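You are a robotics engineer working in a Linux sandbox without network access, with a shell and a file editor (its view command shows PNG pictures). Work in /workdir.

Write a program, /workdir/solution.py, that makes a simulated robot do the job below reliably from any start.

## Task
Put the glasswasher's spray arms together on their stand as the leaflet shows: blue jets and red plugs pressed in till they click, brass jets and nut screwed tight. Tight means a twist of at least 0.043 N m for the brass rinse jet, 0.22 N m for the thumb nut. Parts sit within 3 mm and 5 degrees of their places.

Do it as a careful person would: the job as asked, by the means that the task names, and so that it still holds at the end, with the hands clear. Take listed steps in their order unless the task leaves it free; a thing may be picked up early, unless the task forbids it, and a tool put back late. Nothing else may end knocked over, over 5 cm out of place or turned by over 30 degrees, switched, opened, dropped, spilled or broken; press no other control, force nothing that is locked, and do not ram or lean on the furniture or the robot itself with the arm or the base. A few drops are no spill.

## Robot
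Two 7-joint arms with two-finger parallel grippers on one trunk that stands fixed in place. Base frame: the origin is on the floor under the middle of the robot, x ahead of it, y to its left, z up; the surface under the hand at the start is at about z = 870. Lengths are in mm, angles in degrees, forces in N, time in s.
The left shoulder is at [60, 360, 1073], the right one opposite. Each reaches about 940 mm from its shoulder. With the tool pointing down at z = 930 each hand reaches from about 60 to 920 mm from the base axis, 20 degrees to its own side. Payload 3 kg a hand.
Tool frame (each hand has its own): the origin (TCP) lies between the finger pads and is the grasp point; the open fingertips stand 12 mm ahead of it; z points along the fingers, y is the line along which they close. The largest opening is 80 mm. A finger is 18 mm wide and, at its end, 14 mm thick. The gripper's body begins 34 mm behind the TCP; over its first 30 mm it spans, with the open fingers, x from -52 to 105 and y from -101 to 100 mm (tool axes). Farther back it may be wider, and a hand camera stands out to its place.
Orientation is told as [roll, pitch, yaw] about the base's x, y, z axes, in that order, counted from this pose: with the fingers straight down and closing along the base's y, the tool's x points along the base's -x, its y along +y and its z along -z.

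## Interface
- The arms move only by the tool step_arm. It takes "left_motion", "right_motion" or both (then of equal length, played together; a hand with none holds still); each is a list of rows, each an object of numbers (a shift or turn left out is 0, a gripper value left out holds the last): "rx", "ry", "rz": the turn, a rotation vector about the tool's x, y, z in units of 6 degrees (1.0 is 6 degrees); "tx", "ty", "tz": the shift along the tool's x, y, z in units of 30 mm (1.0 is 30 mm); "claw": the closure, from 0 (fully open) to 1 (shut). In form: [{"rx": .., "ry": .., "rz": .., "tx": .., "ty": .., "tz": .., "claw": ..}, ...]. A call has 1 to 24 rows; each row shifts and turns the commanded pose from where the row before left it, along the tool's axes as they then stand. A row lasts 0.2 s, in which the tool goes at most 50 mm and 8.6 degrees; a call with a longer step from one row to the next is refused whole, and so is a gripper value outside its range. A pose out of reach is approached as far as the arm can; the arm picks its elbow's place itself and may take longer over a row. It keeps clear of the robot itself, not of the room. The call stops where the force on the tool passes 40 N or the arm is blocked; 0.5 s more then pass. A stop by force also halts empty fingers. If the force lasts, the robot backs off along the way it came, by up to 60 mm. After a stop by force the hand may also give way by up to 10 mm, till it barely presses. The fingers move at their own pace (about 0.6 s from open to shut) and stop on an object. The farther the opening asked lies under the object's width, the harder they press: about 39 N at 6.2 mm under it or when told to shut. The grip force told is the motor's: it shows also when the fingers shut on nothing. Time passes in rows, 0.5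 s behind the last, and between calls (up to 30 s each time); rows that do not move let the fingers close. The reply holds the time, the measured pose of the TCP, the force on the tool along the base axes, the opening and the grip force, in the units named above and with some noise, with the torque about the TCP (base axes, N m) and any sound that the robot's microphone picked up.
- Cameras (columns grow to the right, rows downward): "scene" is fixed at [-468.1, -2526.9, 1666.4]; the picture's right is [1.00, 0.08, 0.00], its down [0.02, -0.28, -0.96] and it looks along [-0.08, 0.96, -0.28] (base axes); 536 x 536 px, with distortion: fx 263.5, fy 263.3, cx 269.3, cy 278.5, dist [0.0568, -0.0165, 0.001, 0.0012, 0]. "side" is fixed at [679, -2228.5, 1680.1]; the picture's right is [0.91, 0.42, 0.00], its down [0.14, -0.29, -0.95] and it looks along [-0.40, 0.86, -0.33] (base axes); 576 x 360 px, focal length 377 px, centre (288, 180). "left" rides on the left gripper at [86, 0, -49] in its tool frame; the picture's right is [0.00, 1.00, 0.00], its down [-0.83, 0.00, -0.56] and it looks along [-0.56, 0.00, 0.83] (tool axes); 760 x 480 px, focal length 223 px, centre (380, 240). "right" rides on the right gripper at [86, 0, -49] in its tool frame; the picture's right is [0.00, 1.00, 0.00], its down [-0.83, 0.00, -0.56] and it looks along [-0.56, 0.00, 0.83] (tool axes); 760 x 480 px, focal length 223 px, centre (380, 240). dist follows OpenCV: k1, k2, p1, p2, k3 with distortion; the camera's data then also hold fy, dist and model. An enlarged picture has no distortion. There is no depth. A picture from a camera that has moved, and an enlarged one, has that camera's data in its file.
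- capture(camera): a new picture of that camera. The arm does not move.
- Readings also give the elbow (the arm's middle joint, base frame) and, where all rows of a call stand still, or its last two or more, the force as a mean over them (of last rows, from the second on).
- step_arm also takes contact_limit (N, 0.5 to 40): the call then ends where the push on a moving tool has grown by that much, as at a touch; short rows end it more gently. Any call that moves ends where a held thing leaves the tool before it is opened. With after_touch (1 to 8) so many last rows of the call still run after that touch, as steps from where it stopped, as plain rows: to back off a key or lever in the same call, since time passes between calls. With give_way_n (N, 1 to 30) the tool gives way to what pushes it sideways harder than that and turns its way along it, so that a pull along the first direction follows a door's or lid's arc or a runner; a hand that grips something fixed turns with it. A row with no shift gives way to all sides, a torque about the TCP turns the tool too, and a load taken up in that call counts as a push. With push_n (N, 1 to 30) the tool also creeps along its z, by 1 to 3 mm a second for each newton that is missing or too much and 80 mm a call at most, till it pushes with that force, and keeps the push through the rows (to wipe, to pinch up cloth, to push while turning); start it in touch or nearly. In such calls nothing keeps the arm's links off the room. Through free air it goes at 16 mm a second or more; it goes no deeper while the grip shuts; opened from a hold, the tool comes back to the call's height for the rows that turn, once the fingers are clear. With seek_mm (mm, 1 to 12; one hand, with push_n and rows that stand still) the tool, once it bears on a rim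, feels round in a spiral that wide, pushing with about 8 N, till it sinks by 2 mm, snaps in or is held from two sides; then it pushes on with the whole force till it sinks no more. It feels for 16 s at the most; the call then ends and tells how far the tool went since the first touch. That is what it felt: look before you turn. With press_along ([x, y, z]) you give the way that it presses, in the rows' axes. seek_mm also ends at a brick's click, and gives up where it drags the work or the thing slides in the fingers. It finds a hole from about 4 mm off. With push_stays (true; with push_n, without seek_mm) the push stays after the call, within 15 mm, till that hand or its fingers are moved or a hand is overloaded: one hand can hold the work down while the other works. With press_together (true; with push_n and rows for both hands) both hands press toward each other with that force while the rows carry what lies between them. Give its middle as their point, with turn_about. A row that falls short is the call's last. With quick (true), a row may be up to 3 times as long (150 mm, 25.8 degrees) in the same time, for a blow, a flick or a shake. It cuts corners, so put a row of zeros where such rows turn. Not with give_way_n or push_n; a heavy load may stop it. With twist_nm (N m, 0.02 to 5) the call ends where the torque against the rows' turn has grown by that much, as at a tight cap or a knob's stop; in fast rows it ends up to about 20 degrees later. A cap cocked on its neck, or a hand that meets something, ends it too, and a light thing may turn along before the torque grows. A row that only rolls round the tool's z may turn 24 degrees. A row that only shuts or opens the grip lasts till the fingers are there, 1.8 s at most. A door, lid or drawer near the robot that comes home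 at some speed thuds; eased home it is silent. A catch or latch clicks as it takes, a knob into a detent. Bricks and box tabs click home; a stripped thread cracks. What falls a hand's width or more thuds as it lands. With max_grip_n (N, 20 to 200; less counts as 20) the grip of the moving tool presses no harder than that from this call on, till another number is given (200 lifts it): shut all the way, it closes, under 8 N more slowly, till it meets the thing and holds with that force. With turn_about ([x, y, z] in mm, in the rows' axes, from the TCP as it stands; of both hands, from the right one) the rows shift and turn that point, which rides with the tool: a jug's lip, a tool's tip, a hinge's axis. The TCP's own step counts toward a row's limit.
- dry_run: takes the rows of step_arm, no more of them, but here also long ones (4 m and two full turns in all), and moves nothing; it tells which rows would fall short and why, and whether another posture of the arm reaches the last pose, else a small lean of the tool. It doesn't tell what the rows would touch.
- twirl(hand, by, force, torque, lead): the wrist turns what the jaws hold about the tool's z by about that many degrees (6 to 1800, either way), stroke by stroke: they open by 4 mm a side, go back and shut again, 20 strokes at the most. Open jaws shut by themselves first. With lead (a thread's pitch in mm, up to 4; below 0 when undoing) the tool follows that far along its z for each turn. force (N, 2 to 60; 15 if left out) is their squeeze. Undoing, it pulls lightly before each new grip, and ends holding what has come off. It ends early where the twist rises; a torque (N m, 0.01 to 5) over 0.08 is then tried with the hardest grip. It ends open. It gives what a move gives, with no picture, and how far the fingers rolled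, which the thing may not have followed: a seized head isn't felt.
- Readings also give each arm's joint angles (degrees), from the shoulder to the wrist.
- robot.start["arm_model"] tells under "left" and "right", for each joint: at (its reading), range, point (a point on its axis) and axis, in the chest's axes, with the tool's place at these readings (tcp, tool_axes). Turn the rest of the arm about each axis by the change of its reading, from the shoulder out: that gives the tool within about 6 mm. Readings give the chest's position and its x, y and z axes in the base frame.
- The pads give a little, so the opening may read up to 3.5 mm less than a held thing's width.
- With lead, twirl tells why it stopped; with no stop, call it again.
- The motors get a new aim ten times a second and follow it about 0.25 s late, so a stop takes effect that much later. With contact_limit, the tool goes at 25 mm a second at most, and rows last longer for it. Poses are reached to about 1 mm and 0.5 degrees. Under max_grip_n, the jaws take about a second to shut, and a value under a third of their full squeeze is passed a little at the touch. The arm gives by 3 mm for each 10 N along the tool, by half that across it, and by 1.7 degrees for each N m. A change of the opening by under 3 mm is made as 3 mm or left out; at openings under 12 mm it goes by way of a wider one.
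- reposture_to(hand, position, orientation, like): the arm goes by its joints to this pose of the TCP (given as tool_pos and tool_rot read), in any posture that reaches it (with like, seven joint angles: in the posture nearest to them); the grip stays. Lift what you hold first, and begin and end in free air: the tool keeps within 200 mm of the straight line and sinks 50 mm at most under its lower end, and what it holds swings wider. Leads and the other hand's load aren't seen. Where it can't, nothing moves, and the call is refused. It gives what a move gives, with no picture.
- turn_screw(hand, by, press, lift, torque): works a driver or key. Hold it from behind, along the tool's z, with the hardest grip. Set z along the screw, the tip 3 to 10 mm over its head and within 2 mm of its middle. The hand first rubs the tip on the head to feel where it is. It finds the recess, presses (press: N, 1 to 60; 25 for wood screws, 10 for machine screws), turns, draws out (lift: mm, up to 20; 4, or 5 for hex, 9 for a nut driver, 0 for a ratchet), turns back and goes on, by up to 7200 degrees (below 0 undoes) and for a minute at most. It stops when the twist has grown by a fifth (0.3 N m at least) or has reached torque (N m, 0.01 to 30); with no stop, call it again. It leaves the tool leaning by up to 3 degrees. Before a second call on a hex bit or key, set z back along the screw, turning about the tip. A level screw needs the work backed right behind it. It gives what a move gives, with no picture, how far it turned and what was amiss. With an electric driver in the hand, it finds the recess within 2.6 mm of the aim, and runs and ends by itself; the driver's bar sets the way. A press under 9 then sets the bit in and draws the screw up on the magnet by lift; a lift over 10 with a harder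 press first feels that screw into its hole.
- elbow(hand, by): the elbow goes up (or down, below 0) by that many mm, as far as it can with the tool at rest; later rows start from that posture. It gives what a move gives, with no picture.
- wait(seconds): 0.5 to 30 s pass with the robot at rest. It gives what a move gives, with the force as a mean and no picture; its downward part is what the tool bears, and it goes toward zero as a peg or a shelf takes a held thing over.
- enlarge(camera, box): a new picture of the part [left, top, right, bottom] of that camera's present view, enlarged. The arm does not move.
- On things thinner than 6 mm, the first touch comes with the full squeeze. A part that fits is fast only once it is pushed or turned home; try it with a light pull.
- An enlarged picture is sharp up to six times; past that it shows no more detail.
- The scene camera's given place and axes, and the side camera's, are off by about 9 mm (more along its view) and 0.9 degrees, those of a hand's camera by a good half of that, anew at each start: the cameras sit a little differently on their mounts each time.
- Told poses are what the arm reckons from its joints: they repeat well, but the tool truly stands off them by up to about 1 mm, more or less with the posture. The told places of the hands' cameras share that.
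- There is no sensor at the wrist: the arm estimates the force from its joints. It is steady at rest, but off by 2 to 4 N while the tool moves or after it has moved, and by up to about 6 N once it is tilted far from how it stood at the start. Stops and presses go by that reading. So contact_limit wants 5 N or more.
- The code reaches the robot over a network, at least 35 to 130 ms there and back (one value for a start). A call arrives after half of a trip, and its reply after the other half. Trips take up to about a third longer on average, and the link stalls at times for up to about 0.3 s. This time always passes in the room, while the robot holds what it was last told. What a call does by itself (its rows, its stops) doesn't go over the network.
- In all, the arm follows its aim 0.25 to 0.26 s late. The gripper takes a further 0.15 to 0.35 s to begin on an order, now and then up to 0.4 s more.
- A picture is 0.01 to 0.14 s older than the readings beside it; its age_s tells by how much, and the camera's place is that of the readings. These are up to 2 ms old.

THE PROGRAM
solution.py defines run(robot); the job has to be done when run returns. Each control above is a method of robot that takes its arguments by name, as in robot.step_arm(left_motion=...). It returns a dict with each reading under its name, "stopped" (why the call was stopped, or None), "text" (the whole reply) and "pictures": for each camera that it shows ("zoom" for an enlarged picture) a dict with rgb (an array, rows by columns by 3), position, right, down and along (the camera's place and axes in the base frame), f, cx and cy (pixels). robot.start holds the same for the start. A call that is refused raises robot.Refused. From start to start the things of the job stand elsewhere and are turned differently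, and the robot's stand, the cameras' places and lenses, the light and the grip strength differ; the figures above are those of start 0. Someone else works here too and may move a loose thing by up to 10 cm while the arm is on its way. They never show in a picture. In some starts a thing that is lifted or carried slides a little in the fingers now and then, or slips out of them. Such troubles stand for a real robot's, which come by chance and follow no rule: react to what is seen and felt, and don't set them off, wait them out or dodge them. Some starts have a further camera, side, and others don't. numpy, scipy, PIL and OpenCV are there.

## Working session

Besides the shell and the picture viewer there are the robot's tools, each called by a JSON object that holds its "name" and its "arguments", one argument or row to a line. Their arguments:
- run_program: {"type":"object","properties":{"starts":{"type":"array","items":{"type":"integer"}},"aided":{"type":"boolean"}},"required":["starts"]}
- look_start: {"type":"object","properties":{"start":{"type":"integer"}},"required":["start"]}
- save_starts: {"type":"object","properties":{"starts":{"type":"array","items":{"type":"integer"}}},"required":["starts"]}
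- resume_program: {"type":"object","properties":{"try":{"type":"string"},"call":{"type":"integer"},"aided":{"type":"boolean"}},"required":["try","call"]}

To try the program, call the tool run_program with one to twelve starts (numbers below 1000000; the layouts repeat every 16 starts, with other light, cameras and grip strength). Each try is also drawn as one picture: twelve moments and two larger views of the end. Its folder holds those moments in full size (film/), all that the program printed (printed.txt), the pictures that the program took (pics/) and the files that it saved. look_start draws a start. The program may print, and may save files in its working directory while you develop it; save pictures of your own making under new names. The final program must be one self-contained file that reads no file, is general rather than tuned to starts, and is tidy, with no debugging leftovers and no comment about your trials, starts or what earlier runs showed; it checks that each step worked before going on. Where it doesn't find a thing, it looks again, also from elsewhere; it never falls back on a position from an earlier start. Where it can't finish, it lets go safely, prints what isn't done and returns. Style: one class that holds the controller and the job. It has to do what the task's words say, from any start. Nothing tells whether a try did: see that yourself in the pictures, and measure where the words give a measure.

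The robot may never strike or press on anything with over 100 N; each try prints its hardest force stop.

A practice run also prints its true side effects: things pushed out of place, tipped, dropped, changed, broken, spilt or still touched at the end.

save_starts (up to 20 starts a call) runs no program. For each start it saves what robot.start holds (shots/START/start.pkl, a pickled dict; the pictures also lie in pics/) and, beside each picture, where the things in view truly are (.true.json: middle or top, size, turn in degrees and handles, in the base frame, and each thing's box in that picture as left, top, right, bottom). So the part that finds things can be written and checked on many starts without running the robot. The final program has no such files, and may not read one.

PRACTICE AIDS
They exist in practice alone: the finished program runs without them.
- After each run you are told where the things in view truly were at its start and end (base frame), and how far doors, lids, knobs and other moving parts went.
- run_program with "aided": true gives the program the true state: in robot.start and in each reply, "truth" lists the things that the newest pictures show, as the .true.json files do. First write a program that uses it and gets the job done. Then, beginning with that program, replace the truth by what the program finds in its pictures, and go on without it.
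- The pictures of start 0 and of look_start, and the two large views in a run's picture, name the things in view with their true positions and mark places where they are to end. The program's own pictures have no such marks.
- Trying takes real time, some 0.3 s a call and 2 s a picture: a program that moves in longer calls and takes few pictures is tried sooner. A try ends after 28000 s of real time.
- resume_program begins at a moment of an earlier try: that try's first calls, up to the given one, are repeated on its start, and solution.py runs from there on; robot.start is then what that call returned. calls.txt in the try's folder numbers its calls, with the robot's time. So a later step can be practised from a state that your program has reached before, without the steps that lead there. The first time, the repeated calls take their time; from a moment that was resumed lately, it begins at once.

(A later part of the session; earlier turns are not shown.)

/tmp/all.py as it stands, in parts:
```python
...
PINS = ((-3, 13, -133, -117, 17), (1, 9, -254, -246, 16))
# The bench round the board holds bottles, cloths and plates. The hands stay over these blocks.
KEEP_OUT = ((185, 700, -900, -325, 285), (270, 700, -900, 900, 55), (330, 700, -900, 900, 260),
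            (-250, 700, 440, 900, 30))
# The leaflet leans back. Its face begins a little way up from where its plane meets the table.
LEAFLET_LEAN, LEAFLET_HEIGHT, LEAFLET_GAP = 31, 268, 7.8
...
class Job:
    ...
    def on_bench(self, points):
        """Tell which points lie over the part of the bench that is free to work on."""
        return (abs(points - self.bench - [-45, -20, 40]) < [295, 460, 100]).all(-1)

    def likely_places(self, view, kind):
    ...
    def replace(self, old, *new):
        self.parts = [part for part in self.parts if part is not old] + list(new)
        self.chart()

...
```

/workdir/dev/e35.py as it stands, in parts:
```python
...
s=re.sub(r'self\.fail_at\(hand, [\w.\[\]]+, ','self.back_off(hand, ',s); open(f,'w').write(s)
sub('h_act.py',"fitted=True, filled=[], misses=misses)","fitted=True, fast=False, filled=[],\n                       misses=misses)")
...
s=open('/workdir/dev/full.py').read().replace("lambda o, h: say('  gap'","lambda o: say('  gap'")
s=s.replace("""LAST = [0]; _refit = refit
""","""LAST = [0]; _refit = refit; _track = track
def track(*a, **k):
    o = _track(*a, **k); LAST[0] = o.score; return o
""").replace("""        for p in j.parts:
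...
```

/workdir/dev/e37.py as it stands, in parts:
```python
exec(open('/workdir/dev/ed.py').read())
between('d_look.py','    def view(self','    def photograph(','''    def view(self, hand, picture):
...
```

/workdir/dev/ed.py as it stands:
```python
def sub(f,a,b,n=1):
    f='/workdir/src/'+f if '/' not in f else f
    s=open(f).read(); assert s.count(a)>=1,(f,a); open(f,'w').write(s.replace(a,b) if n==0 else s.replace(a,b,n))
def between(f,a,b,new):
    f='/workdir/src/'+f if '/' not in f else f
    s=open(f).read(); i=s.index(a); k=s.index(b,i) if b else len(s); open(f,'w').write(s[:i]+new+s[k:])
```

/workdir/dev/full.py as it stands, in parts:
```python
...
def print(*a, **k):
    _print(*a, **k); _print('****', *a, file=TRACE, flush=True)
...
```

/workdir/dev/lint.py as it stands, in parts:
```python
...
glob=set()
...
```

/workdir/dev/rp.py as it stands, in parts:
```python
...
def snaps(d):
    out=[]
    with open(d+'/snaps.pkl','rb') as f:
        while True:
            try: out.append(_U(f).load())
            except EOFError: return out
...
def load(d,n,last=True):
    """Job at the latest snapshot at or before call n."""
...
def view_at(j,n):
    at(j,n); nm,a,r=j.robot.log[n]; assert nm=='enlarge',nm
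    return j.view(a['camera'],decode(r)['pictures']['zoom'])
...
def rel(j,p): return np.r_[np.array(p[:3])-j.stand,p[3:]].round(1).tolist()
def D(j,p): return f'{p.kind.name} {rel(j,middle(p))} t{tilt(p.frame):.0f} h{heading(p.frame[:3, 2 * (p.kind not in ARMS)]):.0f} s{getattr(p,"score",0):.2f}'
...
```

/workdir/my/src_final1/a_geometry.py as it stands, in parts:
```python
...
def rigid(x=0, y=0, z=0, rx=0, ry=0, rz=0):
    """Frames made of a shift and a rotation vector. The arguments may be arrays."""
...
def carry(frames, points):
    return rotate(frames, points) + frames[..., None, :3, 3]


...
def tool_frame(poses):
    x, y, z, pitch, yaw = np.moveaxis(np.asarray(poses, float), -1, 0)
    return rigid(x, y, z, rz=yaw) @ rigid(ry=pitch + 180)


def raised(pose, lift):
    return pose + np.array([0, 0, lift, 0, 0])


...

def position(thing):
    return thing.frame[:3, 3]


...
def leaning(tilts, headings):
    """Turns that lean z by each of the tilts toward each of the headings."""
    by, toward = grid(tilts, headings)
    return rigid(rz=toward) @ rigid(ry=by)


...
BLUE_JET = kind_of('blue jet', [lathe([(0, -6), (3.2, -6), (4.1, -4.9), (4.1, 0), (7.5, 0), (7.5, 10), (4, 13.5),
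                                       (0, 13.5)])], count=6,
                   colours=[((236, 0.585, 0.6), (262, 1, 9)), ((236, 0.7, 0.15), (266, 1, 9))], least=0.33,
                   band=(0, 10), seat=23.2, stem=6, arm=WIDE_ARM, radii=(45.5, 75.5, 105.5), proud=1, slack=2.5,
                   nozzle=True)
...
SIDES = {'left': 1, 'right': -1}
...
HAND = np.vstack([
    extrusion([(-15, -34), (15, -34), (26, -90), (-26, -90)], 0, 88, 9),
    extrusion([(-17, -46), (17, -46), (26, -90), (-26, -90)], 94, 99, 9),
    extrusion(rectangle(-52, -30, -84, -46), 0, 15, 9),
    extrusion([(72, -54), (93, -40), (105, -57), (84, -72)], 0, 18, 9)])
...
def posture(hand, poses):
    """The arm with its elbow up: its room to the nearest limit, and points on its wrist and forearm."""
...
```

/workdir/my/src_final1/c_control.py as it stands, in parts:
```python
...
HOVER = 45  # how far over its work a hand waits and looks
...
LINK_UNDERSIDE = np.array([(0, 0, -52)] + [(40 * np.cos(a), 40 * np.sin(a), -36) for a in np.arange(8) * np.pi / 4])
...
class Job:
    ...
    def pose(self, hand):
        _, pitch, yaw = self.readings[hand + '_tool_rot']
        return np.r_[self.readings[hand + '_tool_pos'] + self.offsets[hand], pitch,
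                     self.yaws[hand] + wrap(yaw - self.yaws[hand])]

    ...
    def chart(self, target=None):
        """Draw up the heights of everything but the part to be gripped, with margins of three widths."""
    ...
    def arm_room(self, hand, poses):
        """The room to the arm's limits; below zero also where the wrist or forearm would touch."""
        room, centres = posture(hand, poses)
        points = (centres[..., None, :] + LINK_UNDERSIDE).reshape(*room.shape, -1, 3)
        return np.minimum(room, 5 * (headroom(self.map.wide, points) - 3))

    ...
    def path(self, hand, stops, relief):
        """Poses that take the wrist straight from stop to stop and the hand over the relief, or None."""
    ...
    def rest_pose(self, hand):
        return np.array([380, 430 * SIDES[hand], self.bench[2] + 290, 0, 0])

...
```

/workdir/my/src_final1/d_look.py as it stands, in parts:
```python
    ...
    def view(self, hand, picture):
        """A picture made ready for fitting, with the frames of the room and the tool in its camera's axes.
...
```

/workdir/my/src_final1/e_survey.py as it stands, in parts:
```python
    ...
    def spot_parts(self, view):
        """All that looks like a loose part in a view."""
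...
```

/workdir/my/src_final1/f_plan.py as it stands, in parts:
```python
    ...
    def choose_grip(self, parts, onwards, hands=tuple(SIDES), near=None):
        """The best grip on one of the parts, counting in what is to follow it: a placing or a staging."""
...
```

View /workdir/my/v.png

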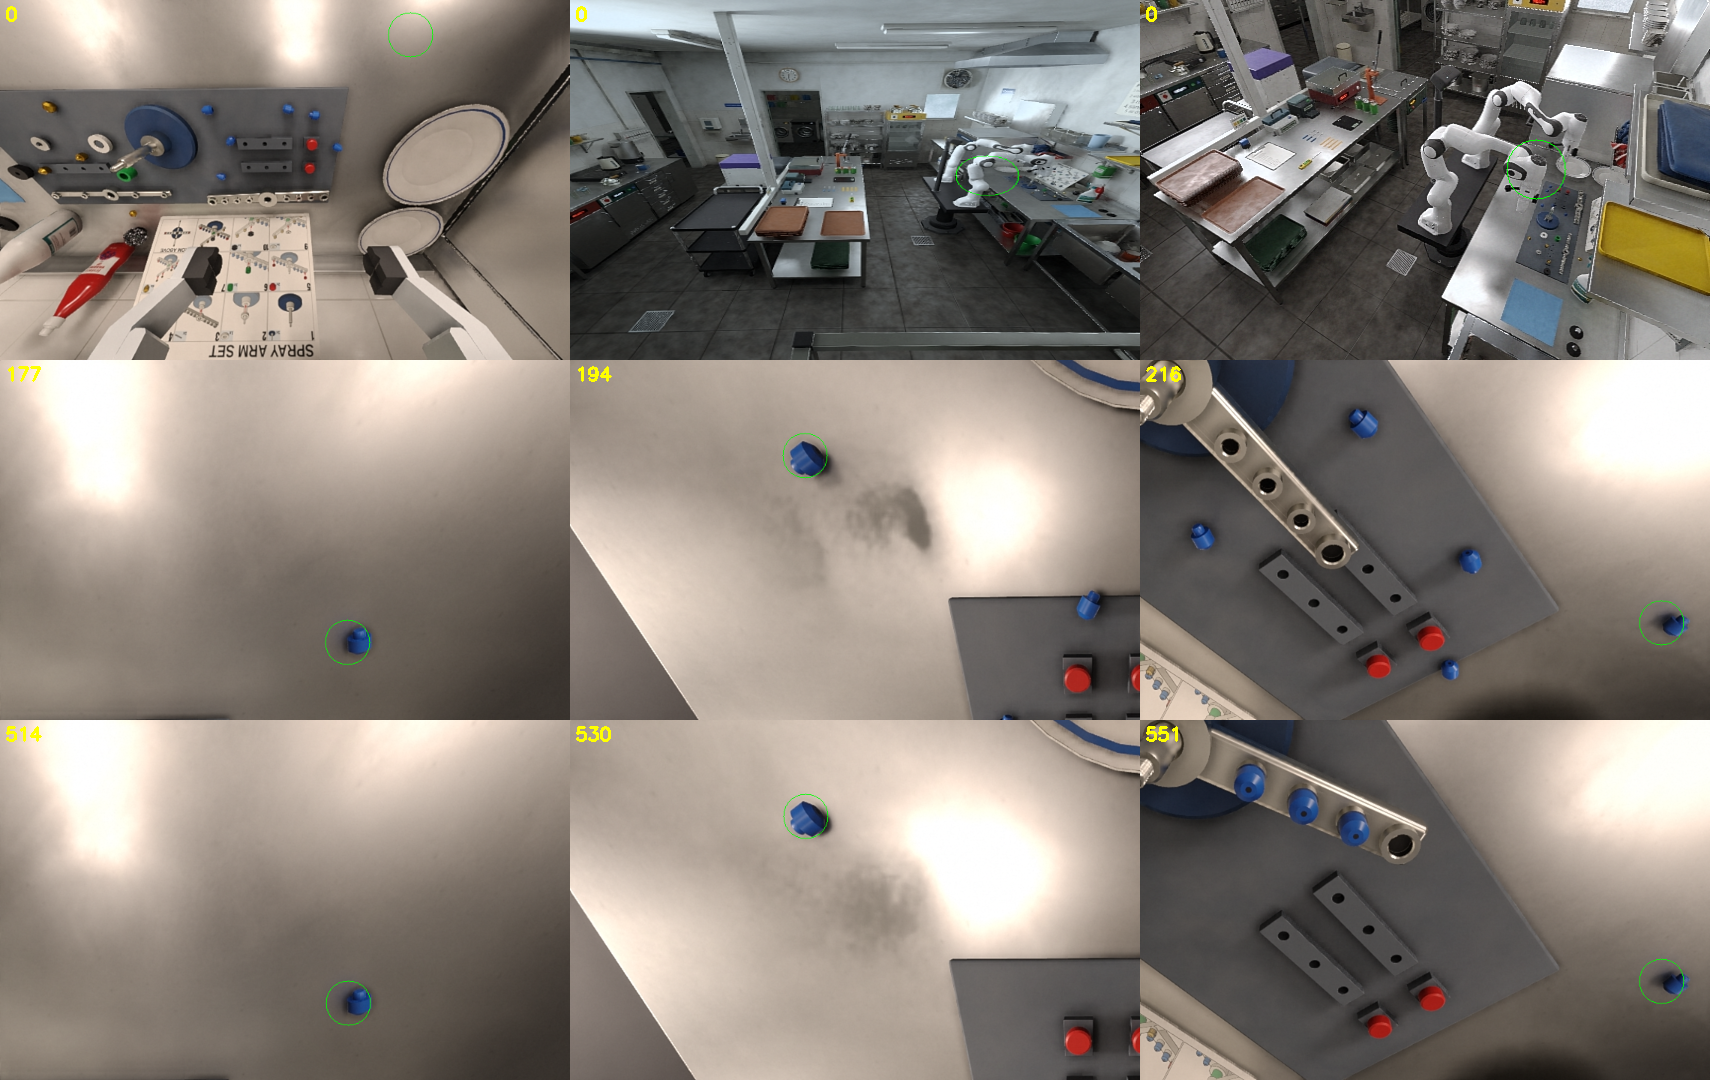

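```bash
cd /workdir; export OMP_NUM_THREADS=1; cat > /tmp/ortho.py <<'E'
import glob, cv2, numpy as np, sys, os, json
def ortho(run,stand,hi):
    xs=np.arange(-520,380,2.0); ys=np.arange(900,-900,-2.0)
    X,Y=np.meshgrid(xs[::-1],ys,indexing='ij'); P=np.dstack([X+stand[0],Y+stand[1],870+0*X])
    acc=[]
    fs=sorted(glob.glob(f'runs/{run}/pics/*.json'), key=lambda f:int(os.path.basename(f).split('_')[0]))
    for f in fs:
        n=int(os.path.basename(f).split('_')[0])
        if n>hi or 'scene' in f or 'side' in f: continue
        c=json.load(open(f))
        if c['position'][2]<1150: continue
        d=P-c['position']; x,y,z=(d@np.array(c[k]) for k in('right','down','along'))
        u,v=x/np.maximum(z,1)*c['f']+c['cx'],y/np.maximum(z,1)*c['f']+c['cy']
        im=cv2.imread(f[:-5]+'.png'); ok=(z>20)&(u>0)&(v>0)&(u<im.shape[1]-1)&(v<im.shape[0]-1)
        o=cv2.remap(im,u.astype('f'),v.astype('f'),1).astype(np.float16); o[~ok]=np.nan; acc.append(o)
    print(len(acc))
    out=np.nan_to_num(np.nanmedian(np.array(acc[:45],np.float32),0)).astype(np.uint8)
    for x in range(-500,400,100): r=int((378-x)/2); cv2.line(out,(0,r),(900,r),(0,255,0),1) if 0 else None; cv2.putText(out,str(x),(0,r),0,0.4,(0,255,255),1)
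    for x in range(-500,400,100):
        for y in range(-800,900,100): cv2.circle(out,(int((900-y)/2),int((378-x)/2)),1,(0,0,255),-1)
    for y in range(-800,900,100): cv2.putText(out,str(y),(int((900-y)/2)-10,10),0,0.4,(0,255,255),1)
    return out
import warnings; warnings.simplefilter('ignore')
cv2.imwrite('my/v.png',cv2.resize(np.vstack([ortho('036_start71',(655,-125),240),ortho('036_start70',(605,125),700)]),None,fx=1.6,fy=1.6))
E
python /tmp/ortho.py
```

```text
56
144
```

View /workdir/my/v.png

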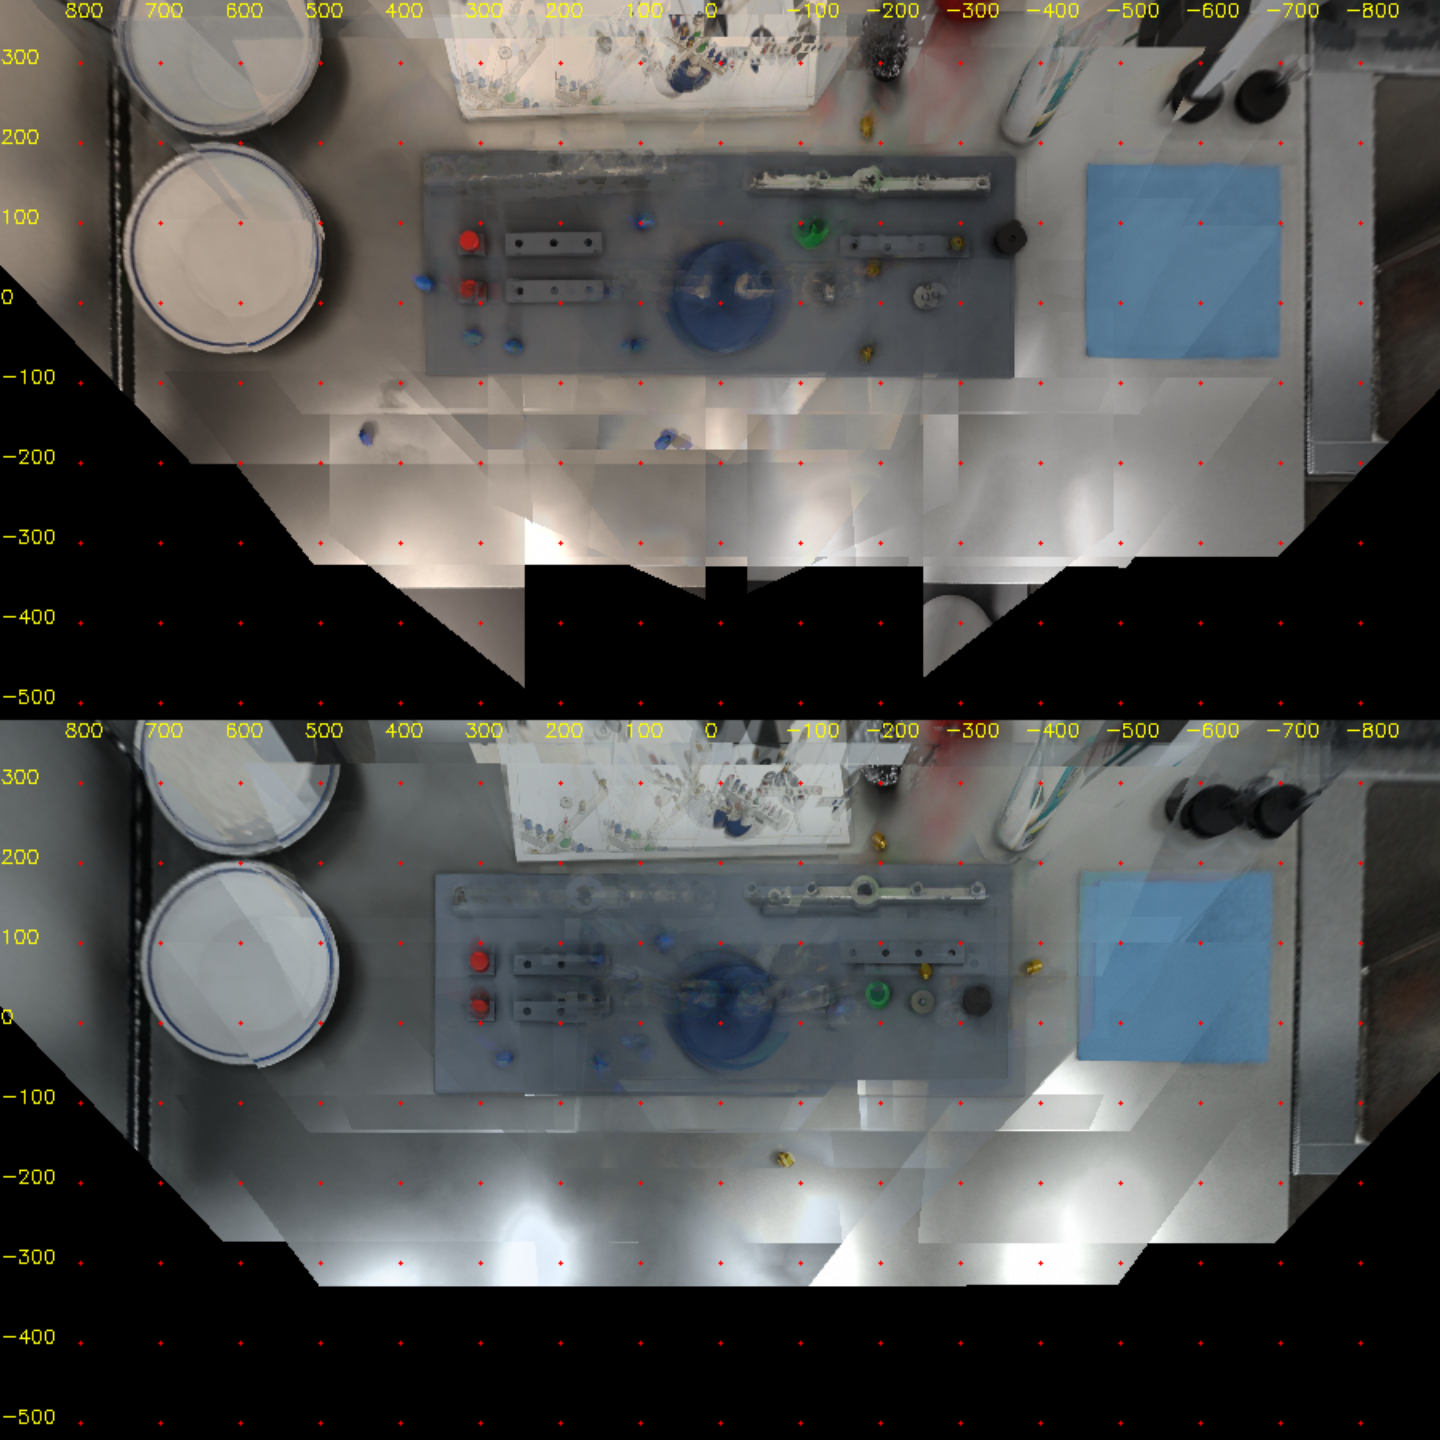

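```bash
cd /workdir; for s in 69 70 71 72 74 75 76 77 78 89; do d=runs/036_start$s; echo $s $(stat -c %y $d/solution.py | cut -c12-19) $(stat -c %y $d/pics/000_left.png | cut -c12-19) $(stat -c %y $d/film.png | cut -c12-19) $(ls $d/pics/*.png | wc -l); done; for s in 60 61 62 63 64 65 66 67 68 73; do d=runs/035_start$s; echo $s $(stat -c %y $d/solution.py | cut -c12-19) $(stat -c %y $d/film.png | cut -c12-19) $(ls $d/pics/*.png | wc -l); done; cat runs/036_start71/pics/194_zoom.json; cat dev/lib.py | head -70
```

```text
69 10:35:17 00:00:00 00:00:00 138
70 10:34:50 00:00:00 00:00:00 275
71 10:35:20 00:00:00 00:00:00 479
72 10:34:47 00:00:00 00:00:00 201
74 10:34:18 00:00:00 00:00:00 137
75 10:34:17 00:00:00 00:00:00 140
76 10:34:17 00:00:00 00:00:00 148
77 10:34:15 00:00:00 00:00:00 151
78 10:34:51 00:00:00 00:00:00 151
89 10:34:50 00:00:00 00:00:00 144
60 09:15:46 00:00:00 142
61 09:14:50 00:00:00 158
62 09:14:50 00:00:00 161
63 09:16:36 00:00:00 154
64 09:14:50 00:00:00 148
65 09:16:33 00:00:00 173
66 09:14:44 00:00:00 148
67 09:15:52 00:00:00 206
68 09:15:55 00:00:00 145
73 09:15:54 00:00:00 204
{"position": [676.1, 290.5, 1187.8], "right": [1.0, -0.0002, -0.0021], "down": [0.001, -0.8285, 0.5601], "along": [-0.0018, -0.5601, -0.8285], "f": 492.6, "cx": 686.4, "cy": 530.9, "age_s": 0.037}import sys,pickle,glob,time,json
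sys.path.insert(0,'/workdir/dev')
_src=''.join(open(f).read() for f in sorted(glob.glob('/workdir/src/[a-z]_*.py')))
open('/workdir/dev/_all.py','w').write(_src)
exec(compile(_src,'/workdir/dev/_all.py','exec'))
np.set_printoptions(precision=2, suppress=True, linewidth=170)
def tile(ims,cols,sc=1,name='/workdir/my/v.png',flip=True):
    ims=[cv2.resize(np.ascontiguousarray(i[::-1,::-1] if flip else i),None,fx=sc,fy=sc,interpolation=cv2.INTER_AREA) for i in ims]
    while len(ims)%cols: ims.append(0*ims[0])
    cv2.imwrite(name,np.vstack([np.hstack(ims[i:i+cols]) for i in range(0,len(ims),cols)]))
def dots(im,uv,col=(0,255,255),r=10):
    for a in uv:
        if abs(a).max()<5000: cv2.circle(im,tuple(np.round(a*16).astype(int)),r,col,-1,cv2.LINE_AA,4)
    return im
def bgr(view): return np.ascontiguousarray(np.clip((view.soft/16)**2,0,255).astype(np.uint8)[:,:,::-1])
def overlay(seen,values,im=None,col=(0,255,255),r=10):
    im=bgr(seen.view) if im is None else im; e=edges_of(seen,values)
    return dots(im,image_edges(seen.view,e,seen.place(values))[0],col,r) if len(e) else im
def readlog(d):
    out=[]
    with open(d+'/log.pkl','rb') as f:
        while True:
            try: out.append(pickle.load(f))
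            except EOFError: return out
def decode(r):
    r=dict(r)
    if 'pictures' in r: r['pictures']={c:{**p,'rgb':cv2.imdecode(p['rgb'],1)} for c,p in r['pictures'].items()}
    return r
class EndOfLog(Exception): pass
class Replay:
    class Refused(Exception): pass
    def __init__(s,d): s.log=readlog(d); s.start=decode(s.log[0][2]); s.n=0
    def __getattr__(s,name):
        def call(**k):
            s.n+=1
            if s.n>=len(s.log): raise EndOfLog('end')
            nm,a,r=s.log[s.n]
            if nm=='refused': raise s.Refused(r['text'])
            if nm!=name: raise EndOfLog(f'diverged at {s.n}: {nm} vs {name}')
            return decode(r)
        return call
```

```bash
cd /workdir; export OMP_NUM_THREADS=1; cat > /tmp/tile.py <<'E'
import glob, cv2, numpy as np, sys, os, json
run=sys.argv[1]; lo,hi=int(sys.argv[2]),int(sys.argv[3]); zmax=float(sys.argv[4]); ims=[]
fs=sorted(glob.glob(f'runs/{run}/pics/*zoom.json'), key=lambda f:int(os.path.basename(f).split('_')[0]))
for f in fs:
    n=int(os.path.basename(f).split('_')[0]); c=json.load(open(f))
    if lo<=n<=hi and c['position'][2]<zmax:
        im=cv2.resize(cv2.imread(f[:-5]+'.png'),(240,152)); cv2.putText(im,str(n),(5,16),0,0.5,(0,255,255),2); ims.append(im)
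print(len(ims)); ims=ims[:63]
while len(ims)%7: ims.append(0*ims[0])
cv2.imwrite('my/v.png',np.vstack([np.hstack(ims[i:i+7]) for i in range(0,len(ims),7)]))
E
python /tmp/tile.py 036_start70 90 640 1150
```

```text
41
```

View /workdir/my/v.png

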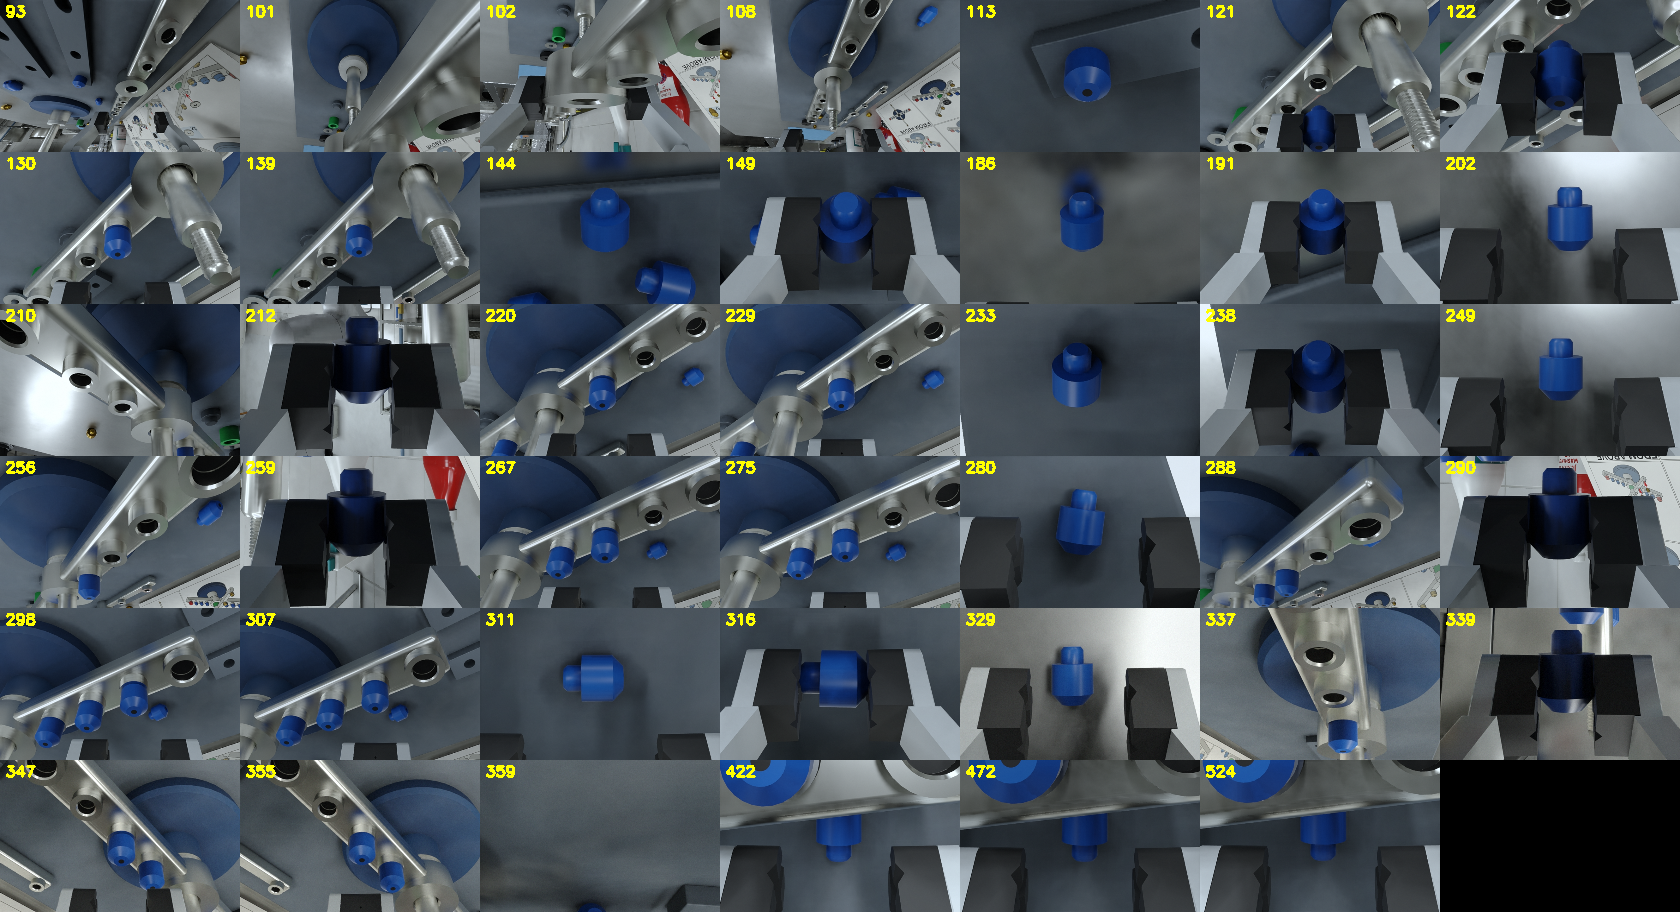

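```bash
cd /workdir; export OMP_NUM_THREADS=1; grep -ln "KEEP_OUT = " src/*; grep -ln "def on_bench" src/*; cat > /tmp/e.py <<'E'
exec(open('/workdir/dev/ed.py').read())
import glob
def S(a,b):
    fs=[f for f in sorted(glob.glob('/workdir/src/[a-z]_*.py')) if a in open(f).read()]
    assert len(fs)==1,(a,fs); t=open(fs[0]).read(); assert t.count(a)==1; open(fs[0],'w').write(t.replace(a,b))
S('''# The bench round the board holds bottles, cloths and plates. The hands stay over these blocks.
KEEP_OUT = ((185, 700, -900, -325, 285), (270, 700, -900, 900, 55), (330, 700, -900, 900, 260),
            (-250, 700, 440, 900, 30))
''','''# The bench round the board holds bottles and plates, and ends at the machine. The hands stay over these blocks.
KEEP_OUT = ((185, 700, -900, -325, 285), (270, 700, -900, 900, 55), (330, 700, -900, 900, 260),
            (-90, 700, 440, 900, 30), (-350, 700, 720, 900, 600))
# Where parts may lie: on and round the board, and on the free strip of the bench before it.
FREE_BENCH = ((-340, 250, -480, 440), (-340, -90, -680, 620))
''')
S('''        return (abs(points - self.bench - [-45, -20, 40]) < [295, 460, 100]).all(-1)
''','''        x, y, z = np.moveaxis(points - self.bench, -1, 0)
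        inside = np.any([(x0 < x) & (x < x1) & (y0 < y) & (y < y1) for x0, x1, y0, y1 in FREE_BENCH], 0)
        return inside & (-60 < z) & (z < 140)
''')
E
python /tmp/e.py; cat src/[a-z]_*.py > /tmp/all.py; python dev/lint.py; awk 'length>120' /tmp/all.py; ls -d runs/03[1-5]*; cat > /tmp/t.py <<'E'
exec(open('/workdir/dev/rp.py').read())
for r in sorted(glob.glob('/workdir/runs/03[135]_*')):
    try: s=snaps(r)
    except Exception as e: continue
    st=s[min(5,len(s)-1)][1]; print(r[-12:], None if st['stand'] is None else st['stand'].round())
E
python /tmp/t.py
```

```text
src/a_geometry.py
src/e_survey.py
unused method __init__
unused global run
runs/031_start40
runs/031_start41
runs/031_start42
runs/031_start43
runs/031_start44
runs/031_start45
runs/031_start46
runs/031_start47
runs/032_start0
runs/033_start48
runs/033_start49
runs/033_start50
runs/033_start51
runs/033_start52
runs/033_start53
runs/033_start54
runs/033_start55
runs/033_start56
runs/033_start57
runs/033_start58
runs/033_start59
runs/034_start52
runs/035_start60
runs/035_start61
runs/035_start62
runs/035_start63
runs/035_start64
runs/035_start65
runs/035_start66
runs/035_start67
runs/035_start68
runs/035_start73
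/031_start40 [ 706. -125.  878.]
/031_start41 [606. -25. 878.]
/031_start42 [705. -75. 878.]
/031_start43 [656. -75. 878.]
/031_start44 [605.  25. 878.]
/031_start45 [605.  25. 878.]
/031_start46 [ 606. -124.  878.]
/031_start47 [ 705. -125.  878.]
/033_start48 [705.  25. 878.]
/033_start49 [655. -75. 878.]
/033_start50 [655. -25. 878.]
/033_start51 [705. -75. 878.]
/033_start52 [705. -25. 878.]
/033_start53 [705.  25. 877.]
/033_start54 [606. 125. 878.]
/033_start55 [ 655. -125.  878.]
/033_start56 [ 705. -125.  878.]
/033_start57 [606. -25. 878.]
/033_start58 [705. -76. 878.]
/033_start59 [656. -75. 878.]
/035_start60 [605.  25. 878.]
/035_start61 [605.  25. 878.]
/035_start62 [ 605. -125.  878.]
/035_start63 [ 705. -125.  878.]
/035_start64 [705.  25. 878.]
/035_start65 [655. -75. 878.]
/035_start66 [655. -25. 878.]
/035_start67 [706. -75. 878.]
/035_start68 [705. -25. 878.]
/035_start73 [605. -25. 878.]
```

```bash
cd /workdir; export OMP_NUM_THREADS=1; cat > /tmp/t.py <<'E'
exec(open('/workdir/dev/rp.py').read())
# (a) recorded left poses against the wall
for r in ('033_start55','035_start62','035_start63','033_start56'):
    j=load(r,200); worst=[]
    for n in range(1,len(j.robot.log)):
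        nm,a,rep=j.robot.log[n]
        if nm=='refused' or 'left_tool_pos' not in rep: continue
        p=np.r_[rep['left_tool_pos'],rep['left_tool_rot'][1:]]
        c=posture('left',p)[1]; pts=np.vstack([(c[:,None]+LINK_UNDERSIDE).reshape(-1,3),carry(tool_frame(p),HAND[:,:3])])-j.bench
        pts=pts[pts[:,0]>-365]
        if len(pts): worst.append((pts[:,1].max().round(),n,rel(j,p)))
    print(r,sorted(worst)[-1], 'rest room',j.arm_room('left',j.rest_pose('left')).round())
# (b) grips on the strip
for r in ('033_start55','033_start54'):
    j=load(r,200); j.held=j.pending=None; print(r,[k.name for k in j.done])
    j.parts=[p for p in j.parts if p.fitted or p.kind is not BLUE_JET]; base=list(j.parts)
    for x,y in [(-162,444),(-110,500),(-200,550),(-300,500),(-130,610),(-300,610),(-120,-520),(-250,-600),(-150,-670)]:
        out=[]
        for h in (-65,25,115,200):
            f=rigid(*j.bench+[x,y,-0.5])@leaning([90],[h])[0]@rigid(z=-5)
            p=Record(kind=BLUE_JET,model=BLUE_JET,frame=f,fitted=False,stagings=0,score=1); j.parts=base+[p]; j.chart()
            g=j.choose_grip([p],[j.placing,j.staging])
            if g is None: out.append(None); continue
            j.readings[g.hand+'_tool_pos']=j.rest_pose(g.hand)[:3]; j.readings[g.hand+'_gripper_width']=g.opening
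            ok=j.path(g.hand,[j.rest_pose(g.hand),raised(g.pose,HOVER)],j.map.wide) is not None
            out.append((g.hand[0],round(g.cost),int(g.pose[3]),int(g.pose[4]),ok))
        print(x,y,out,flush=True)
E
timeout 500 python /tmp/t.py > /tmp/t.out 2>&1 &
cat > /tmp/u.py <<'E'
exec(open('/workdir/dev/rp.py').read())
import os
# (c) the slipped jet in the pictures of start 71
j=load('033_start55',200); j.held=j.pending=None; j.parts=[p for p in j.parts if p.fitted]; j.bench=j.stand=np.array([655,-125,878.]); j.chart()
j.whites={h:np.median(cv2.imread(f'runs/036_start71/pics/000_{h}.png')[...,::-1],(0,1))*0.6 for h in SIDES}
for n in (177,194,216):
    c=json.load(open(f'runs/036_start71/pics/{n}_zoom.json')); c['rgb']=cv2.imread(f'runs/036_start71/pics/{n}_zoom.png')[...,::-1]
    T=np.eye(4); T[:3,:3]=Rotation.from_matrix(np.array([c['right'],c['down'],c['along']]).T).as_matrix(); T[:3,3]=c['position']
    j.camera=lambda hand:T
    v=j.view('left',c); print(n,[D(j,p) for p in j.spot_parts(v) if p.score>p.kind.least],flush=True)
# (d) new finds in old survey pictures
NEW=FREE_BENCH
for r in ('035_start60','035_start62','035_start65','035_start67','035_start73','033_start54','033_start52','033_start56'):
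    j=load(r,90); j.done=[]; j.held=j.pending=None; cnt=0; extra=[]
    for n in range(20,len(j.robot.log)):
        nm,a,rep=j.robot.log[n]
        if nm!='enlarge' or abs(rep[a['camera']+'_tool_pos'][2]-j.bench[2]-262)>3: continue
        if cnt>=20: break
        cnt+=1; v=view_at(j,n)
        FREE_BENCH=((-340,-90,-680,-480),(-340,-90,440,620))
        extra+=[(n,D(j,p)) for p in j.spot_parts(v) if p.score>0.7*p.kind.least]
    FREE_BENCH=NEW; print(r,cnt,extra,flush=True)
E
timeout 500 python /tmp/u.py; wait; cat /tmp/t.out
```

```text
177 ['blue jet [-161.7, 454.1, -0.4] t90 h26 s0.63', 'blue jet [-161.7, 454.1, -0.5] t90 h27 s0.64']
194 ['blue jet [23.5, 352.6, 7.6] t90 h-118 s0.76', 'blue jet [-161.1, 442.2, -0.4] t90 h26 s0.54', 'blue jet [-161.0, 442.2, -0.5] t90 h25 s0.52', 'red plug [14.2, 296.6, 14.3] t4 h39 s0.61']
216 ['blue jet [-60.9, 260.6, 7.7] t90 h-102 s0.70', 'blue jet [17.6, 376.7, -0.4] t90 h-116 s0.66', 'blue jet [89.5, 105.4, 7.5] t90 h72 s0.98', 'blue jet [-170.5, 456.9, -0.4] t90 h25 s0.42', 'blue jet [-59.0, 110.8, 7.7] t90 h99 s0.96', 'blue jet [-59.0, 110.8, 7.6] t90 h99 s0.94', 'blue jet [-170.5, 456.8, -0.4] t90 h25 s0.38', 'blue jet [17.5, 376.7, -0.4] t90 h-116 s0.65', 'blue jet [-60.9, 260.6, 7.7] t90 h-102 s0.74', 'blue jet [89.2, 105.3, 7.7] t90 h73 s0.91', 'red plug [3.9, 303.9, 20.3] t56 h-144 s0.48', 'red plug [59.9, 305.5, 19.6] t90 h-108 s0.50', 'red plug [59.3, 304.4, 20.6] t16 h-81 s0.49', 'red plug [6.1, 311.0, 13.5] t0 h87 s0.67', 'red plug [59.2, 304.8, 19.5] t90 h-152 s0.45']
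033_start55 (np.float64(655.0), 701, [-275.4, 555.4, 288.5, 0.0, -0.3]) rest room 115.0
035_start62 (np.float64(736.0), 3, [-277.2, 636.8, 249.0, 0.0, 0.0]) rest room 115.0
035_start63 (np.float64(655.0), 262, [-325.6, 555.9, 289.0, 0.1, 0.0]) rest room 115.0
033_start56 (np.float64(740.0), 3, [-380.3, 641.1, 277.4, 0.0, 0.1]) rest room 115.0
033_start55 ['white ring', 'wide arm', 'blue jet', 'blue jet', 'blue jet']
-162 444 [('l', 15, 0, -65, True), ('l', 15, 0, 25, True), ('l', 14, 0, -65, True), ('l', 14, 0, 19, True)]
-110 500 [('l', 20, -5, 14, True), ('l', 17, -5, 25, True), ('l', 19, 0, 5, True), ('l', 16, -5, 19, True)]
-200 550 [('l', 15, 0, -65, True), ('l', 15, 0, 25, True), ('l', 14, 0, -64, True), ('l', 14, 0, 19, True)]
-300 500 [('l', 15, 50, -65, True), ('l', 15, 50, 25, True), ('l', 17, 25, 25, True), ('r', 15, 50, 199, True)]
-130 610 [('l', 17, 0, -65, False), ('l', 14, 0, 25, False), ('l', 16, 0, 24, False), ('l', 14, 0, 19, False)]
-300 610 [('l', 15, 50, -65, True), ('l', 18, 50, -64, True), ('l', 19, 50, -64, True), ('l', 21, 20, 0, False)]
-120 -520 [('r', 11, 50, -65, True), ('r', 11, 50, 24, True), ('r', 14, 0, 114, True), ('r', 14, 50, -160, True)]
-250 -600 [('r', 11, 50, -65, True), ('r', 11, 50, 25, True), ('r', 14, 0, 115, True), ('r', 12, 50, -160, True)]
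-150 -670 [('r', 13, 0, -65, True), ('r', 11, 50, 25, True), ('r', 14, 0, 115, True), ('r', 12, 50, -160, True)]
033_start54 ['white ring', 'wide arm', 'blue jet', 'blue jet']
-162 444 [('l', 14, 0, -65, True), ('l', 13, 0, 25, True), ('l', 15, 0, -65, True), ('l', 14, 0, 19, True)]
-110 500 [('l', 18, 0, 15, True), ('l', 16, -5, 24, True), ('l', 18, -5, 14, True), ('l', 15, -5, 19, True)]
-200 550 [('l', 14, 0, -65, True), ('l', 13, 0, 24, True), ('l', 14, 0, 115, True), ('l', 14, 0, 19, True)]
-300 500 [('l', 16, 15, 115, True), ('l', 14, 10, 24, True), ('l', 15, 15, 115, True), ('l', 14, 10, 19, True)]
-130 610 [('l', 15, -5, -65, True), ('l', 13, 0, 25, True), ('l', 15, 10, 115, True), ('l', 14, 0, 19, True)]
-300 610 [('l', 14, 0, -65, True), ('l', 13, 0, 25, True), ('l', 14, 0, 115, True), ('l', 14, 0, 19, True)]
-120 -520 [('r', 12, 50, -65, True), ('r', 12, 50, 25, True), ('r', 13, 50, 114, True), ('r', 14, 0, 19, True)]
-250 -600 [('r', 12, 50, -65, True), ('r', 12, 50, 25, True), ('r', 16, 25, -65, True), ('r', 16, 25, 19, True)]
-150 -670 [('r', 12, 50, -65, True), ('r', 12, 50, 24, True), ('r', 14, 0, 114, True), ('r', 14, 0, 19, True)]
Traceback (most recent call last):
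  File "/tmp/u.py", line 17, in <module>
    if nm!='enlarge' or abs(rep[a['camera']+'_tool_pos'][2]-j.bench[2]-262)>3: continue
                            ~~~^^^^^^^^^^^^^^^^^^^^^^^^^
KeyError: 'right_tool_pos'
```

```bash
cd /workdir; export OMP_NUM_THREADS=1; cat > /tmp/w.py <<'E'
import cv2, json, numpy as np, glob
ims=[]
for r,st in (('035_start62',(605,-125)),('033_start56',(705,-125)),('036_start78',(605,-125)),('036_start72',(705,-125))):
    c=json.load(open(f'runs/{r}/pics/000_left.json')); im=cv2.imread(f'runs/{r}/pics/000_left.png'); print(r,c['position'])
    for y in (720,):
        for x in range(-400,200,50):
            for z in (870,1000):
                d=np.array([st[0]+x,st[1]+y,z])-c['position']; X,Y,Z=(d@np.array(c[k]) for k in('right','down','along'))
                if Z>20:
                    p=(int(X/Z*c['f']+c['cx']),int(Y/Z*c['f']+c['cy'])); cv2.circle(im,p,2,(0,255,0) if z==870 else (0,0,255),-1); cv2.putText(im,str(x),p,0,0.35,(0,255,255),1)
    ims.append(im)
cv2.imwrite('my/v.png',np.vstack([np.hstack(ims[:2]),np.hstack(ims[2:])]))
E
python /tmp/w.py; python - <<'E'
import pickle,glob,numpy as np
for f in sorted(glob.glob('/workdir/shots/*/start.pkl'),key=lambda f:int(f.split('/')[-2])):
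    s=pickle.load(open(f,'rb')); print(f.split('/')[-2],s['left_tool_pos'],s['right_tool_pos'])
E
```

```text
035_start62 [241.5, 512.1, 1175.8]
033_start56 [238.7, 515.8, 1203.9]
036_start78 [242.8, 512.2, 1207.0]
036_start72 [575.3, 91.4, 1245.1]
0 [604.8, 179.9, 1211.9] [481.1, -211.8, 1211.1]
1 [646.9, 144.2, 1214.8] [614.6, -310.6, 1195.1]
2 [547.2, 161.3, 1213.2] [489.0, -294.6, 1155.9]
3 [590.4, 159.2, 1173.4] [426.7, -293.5, 1172.1]
4 [629.9, 244.2, 1146.5] [447.4, -275.0, 1211.3]
5 [544.1, 230.1, 1220.7] [556.2, -215.4, 1187.8]
6 [440.9, 307.3, 1156.7] [627.3, -169.7, 1204.5]
7 [639.3, 192.9, 1184.9] [533.5, -408.3, 1127.2]
8 [554.5, 56.4, 1192.7] [520.4, -354.5, 1177.1]
9 [628.5, 163.2, 1218.3] [531.0, -349.7, 1211.6]
10 [650.5, 198.5, 1215.2] [518.2, -239.2, 1144.0]
11 [619.7, 202.9, 1137.2] [532.4, -351.8, 1188.3]
12 [633.7, 238.2, 1146.7] [477.4, -258.8, 1187.0]
13 [493.8, 191.6, 1217.2] [557.9, -211.6, 1174.3]
14 [602.2, 59.8, 1204.5] [451.1, -324.7, 1137.2]
15 [641.8, 138.5, 1132.8] [547.3, -336.9, 1147.9]
```

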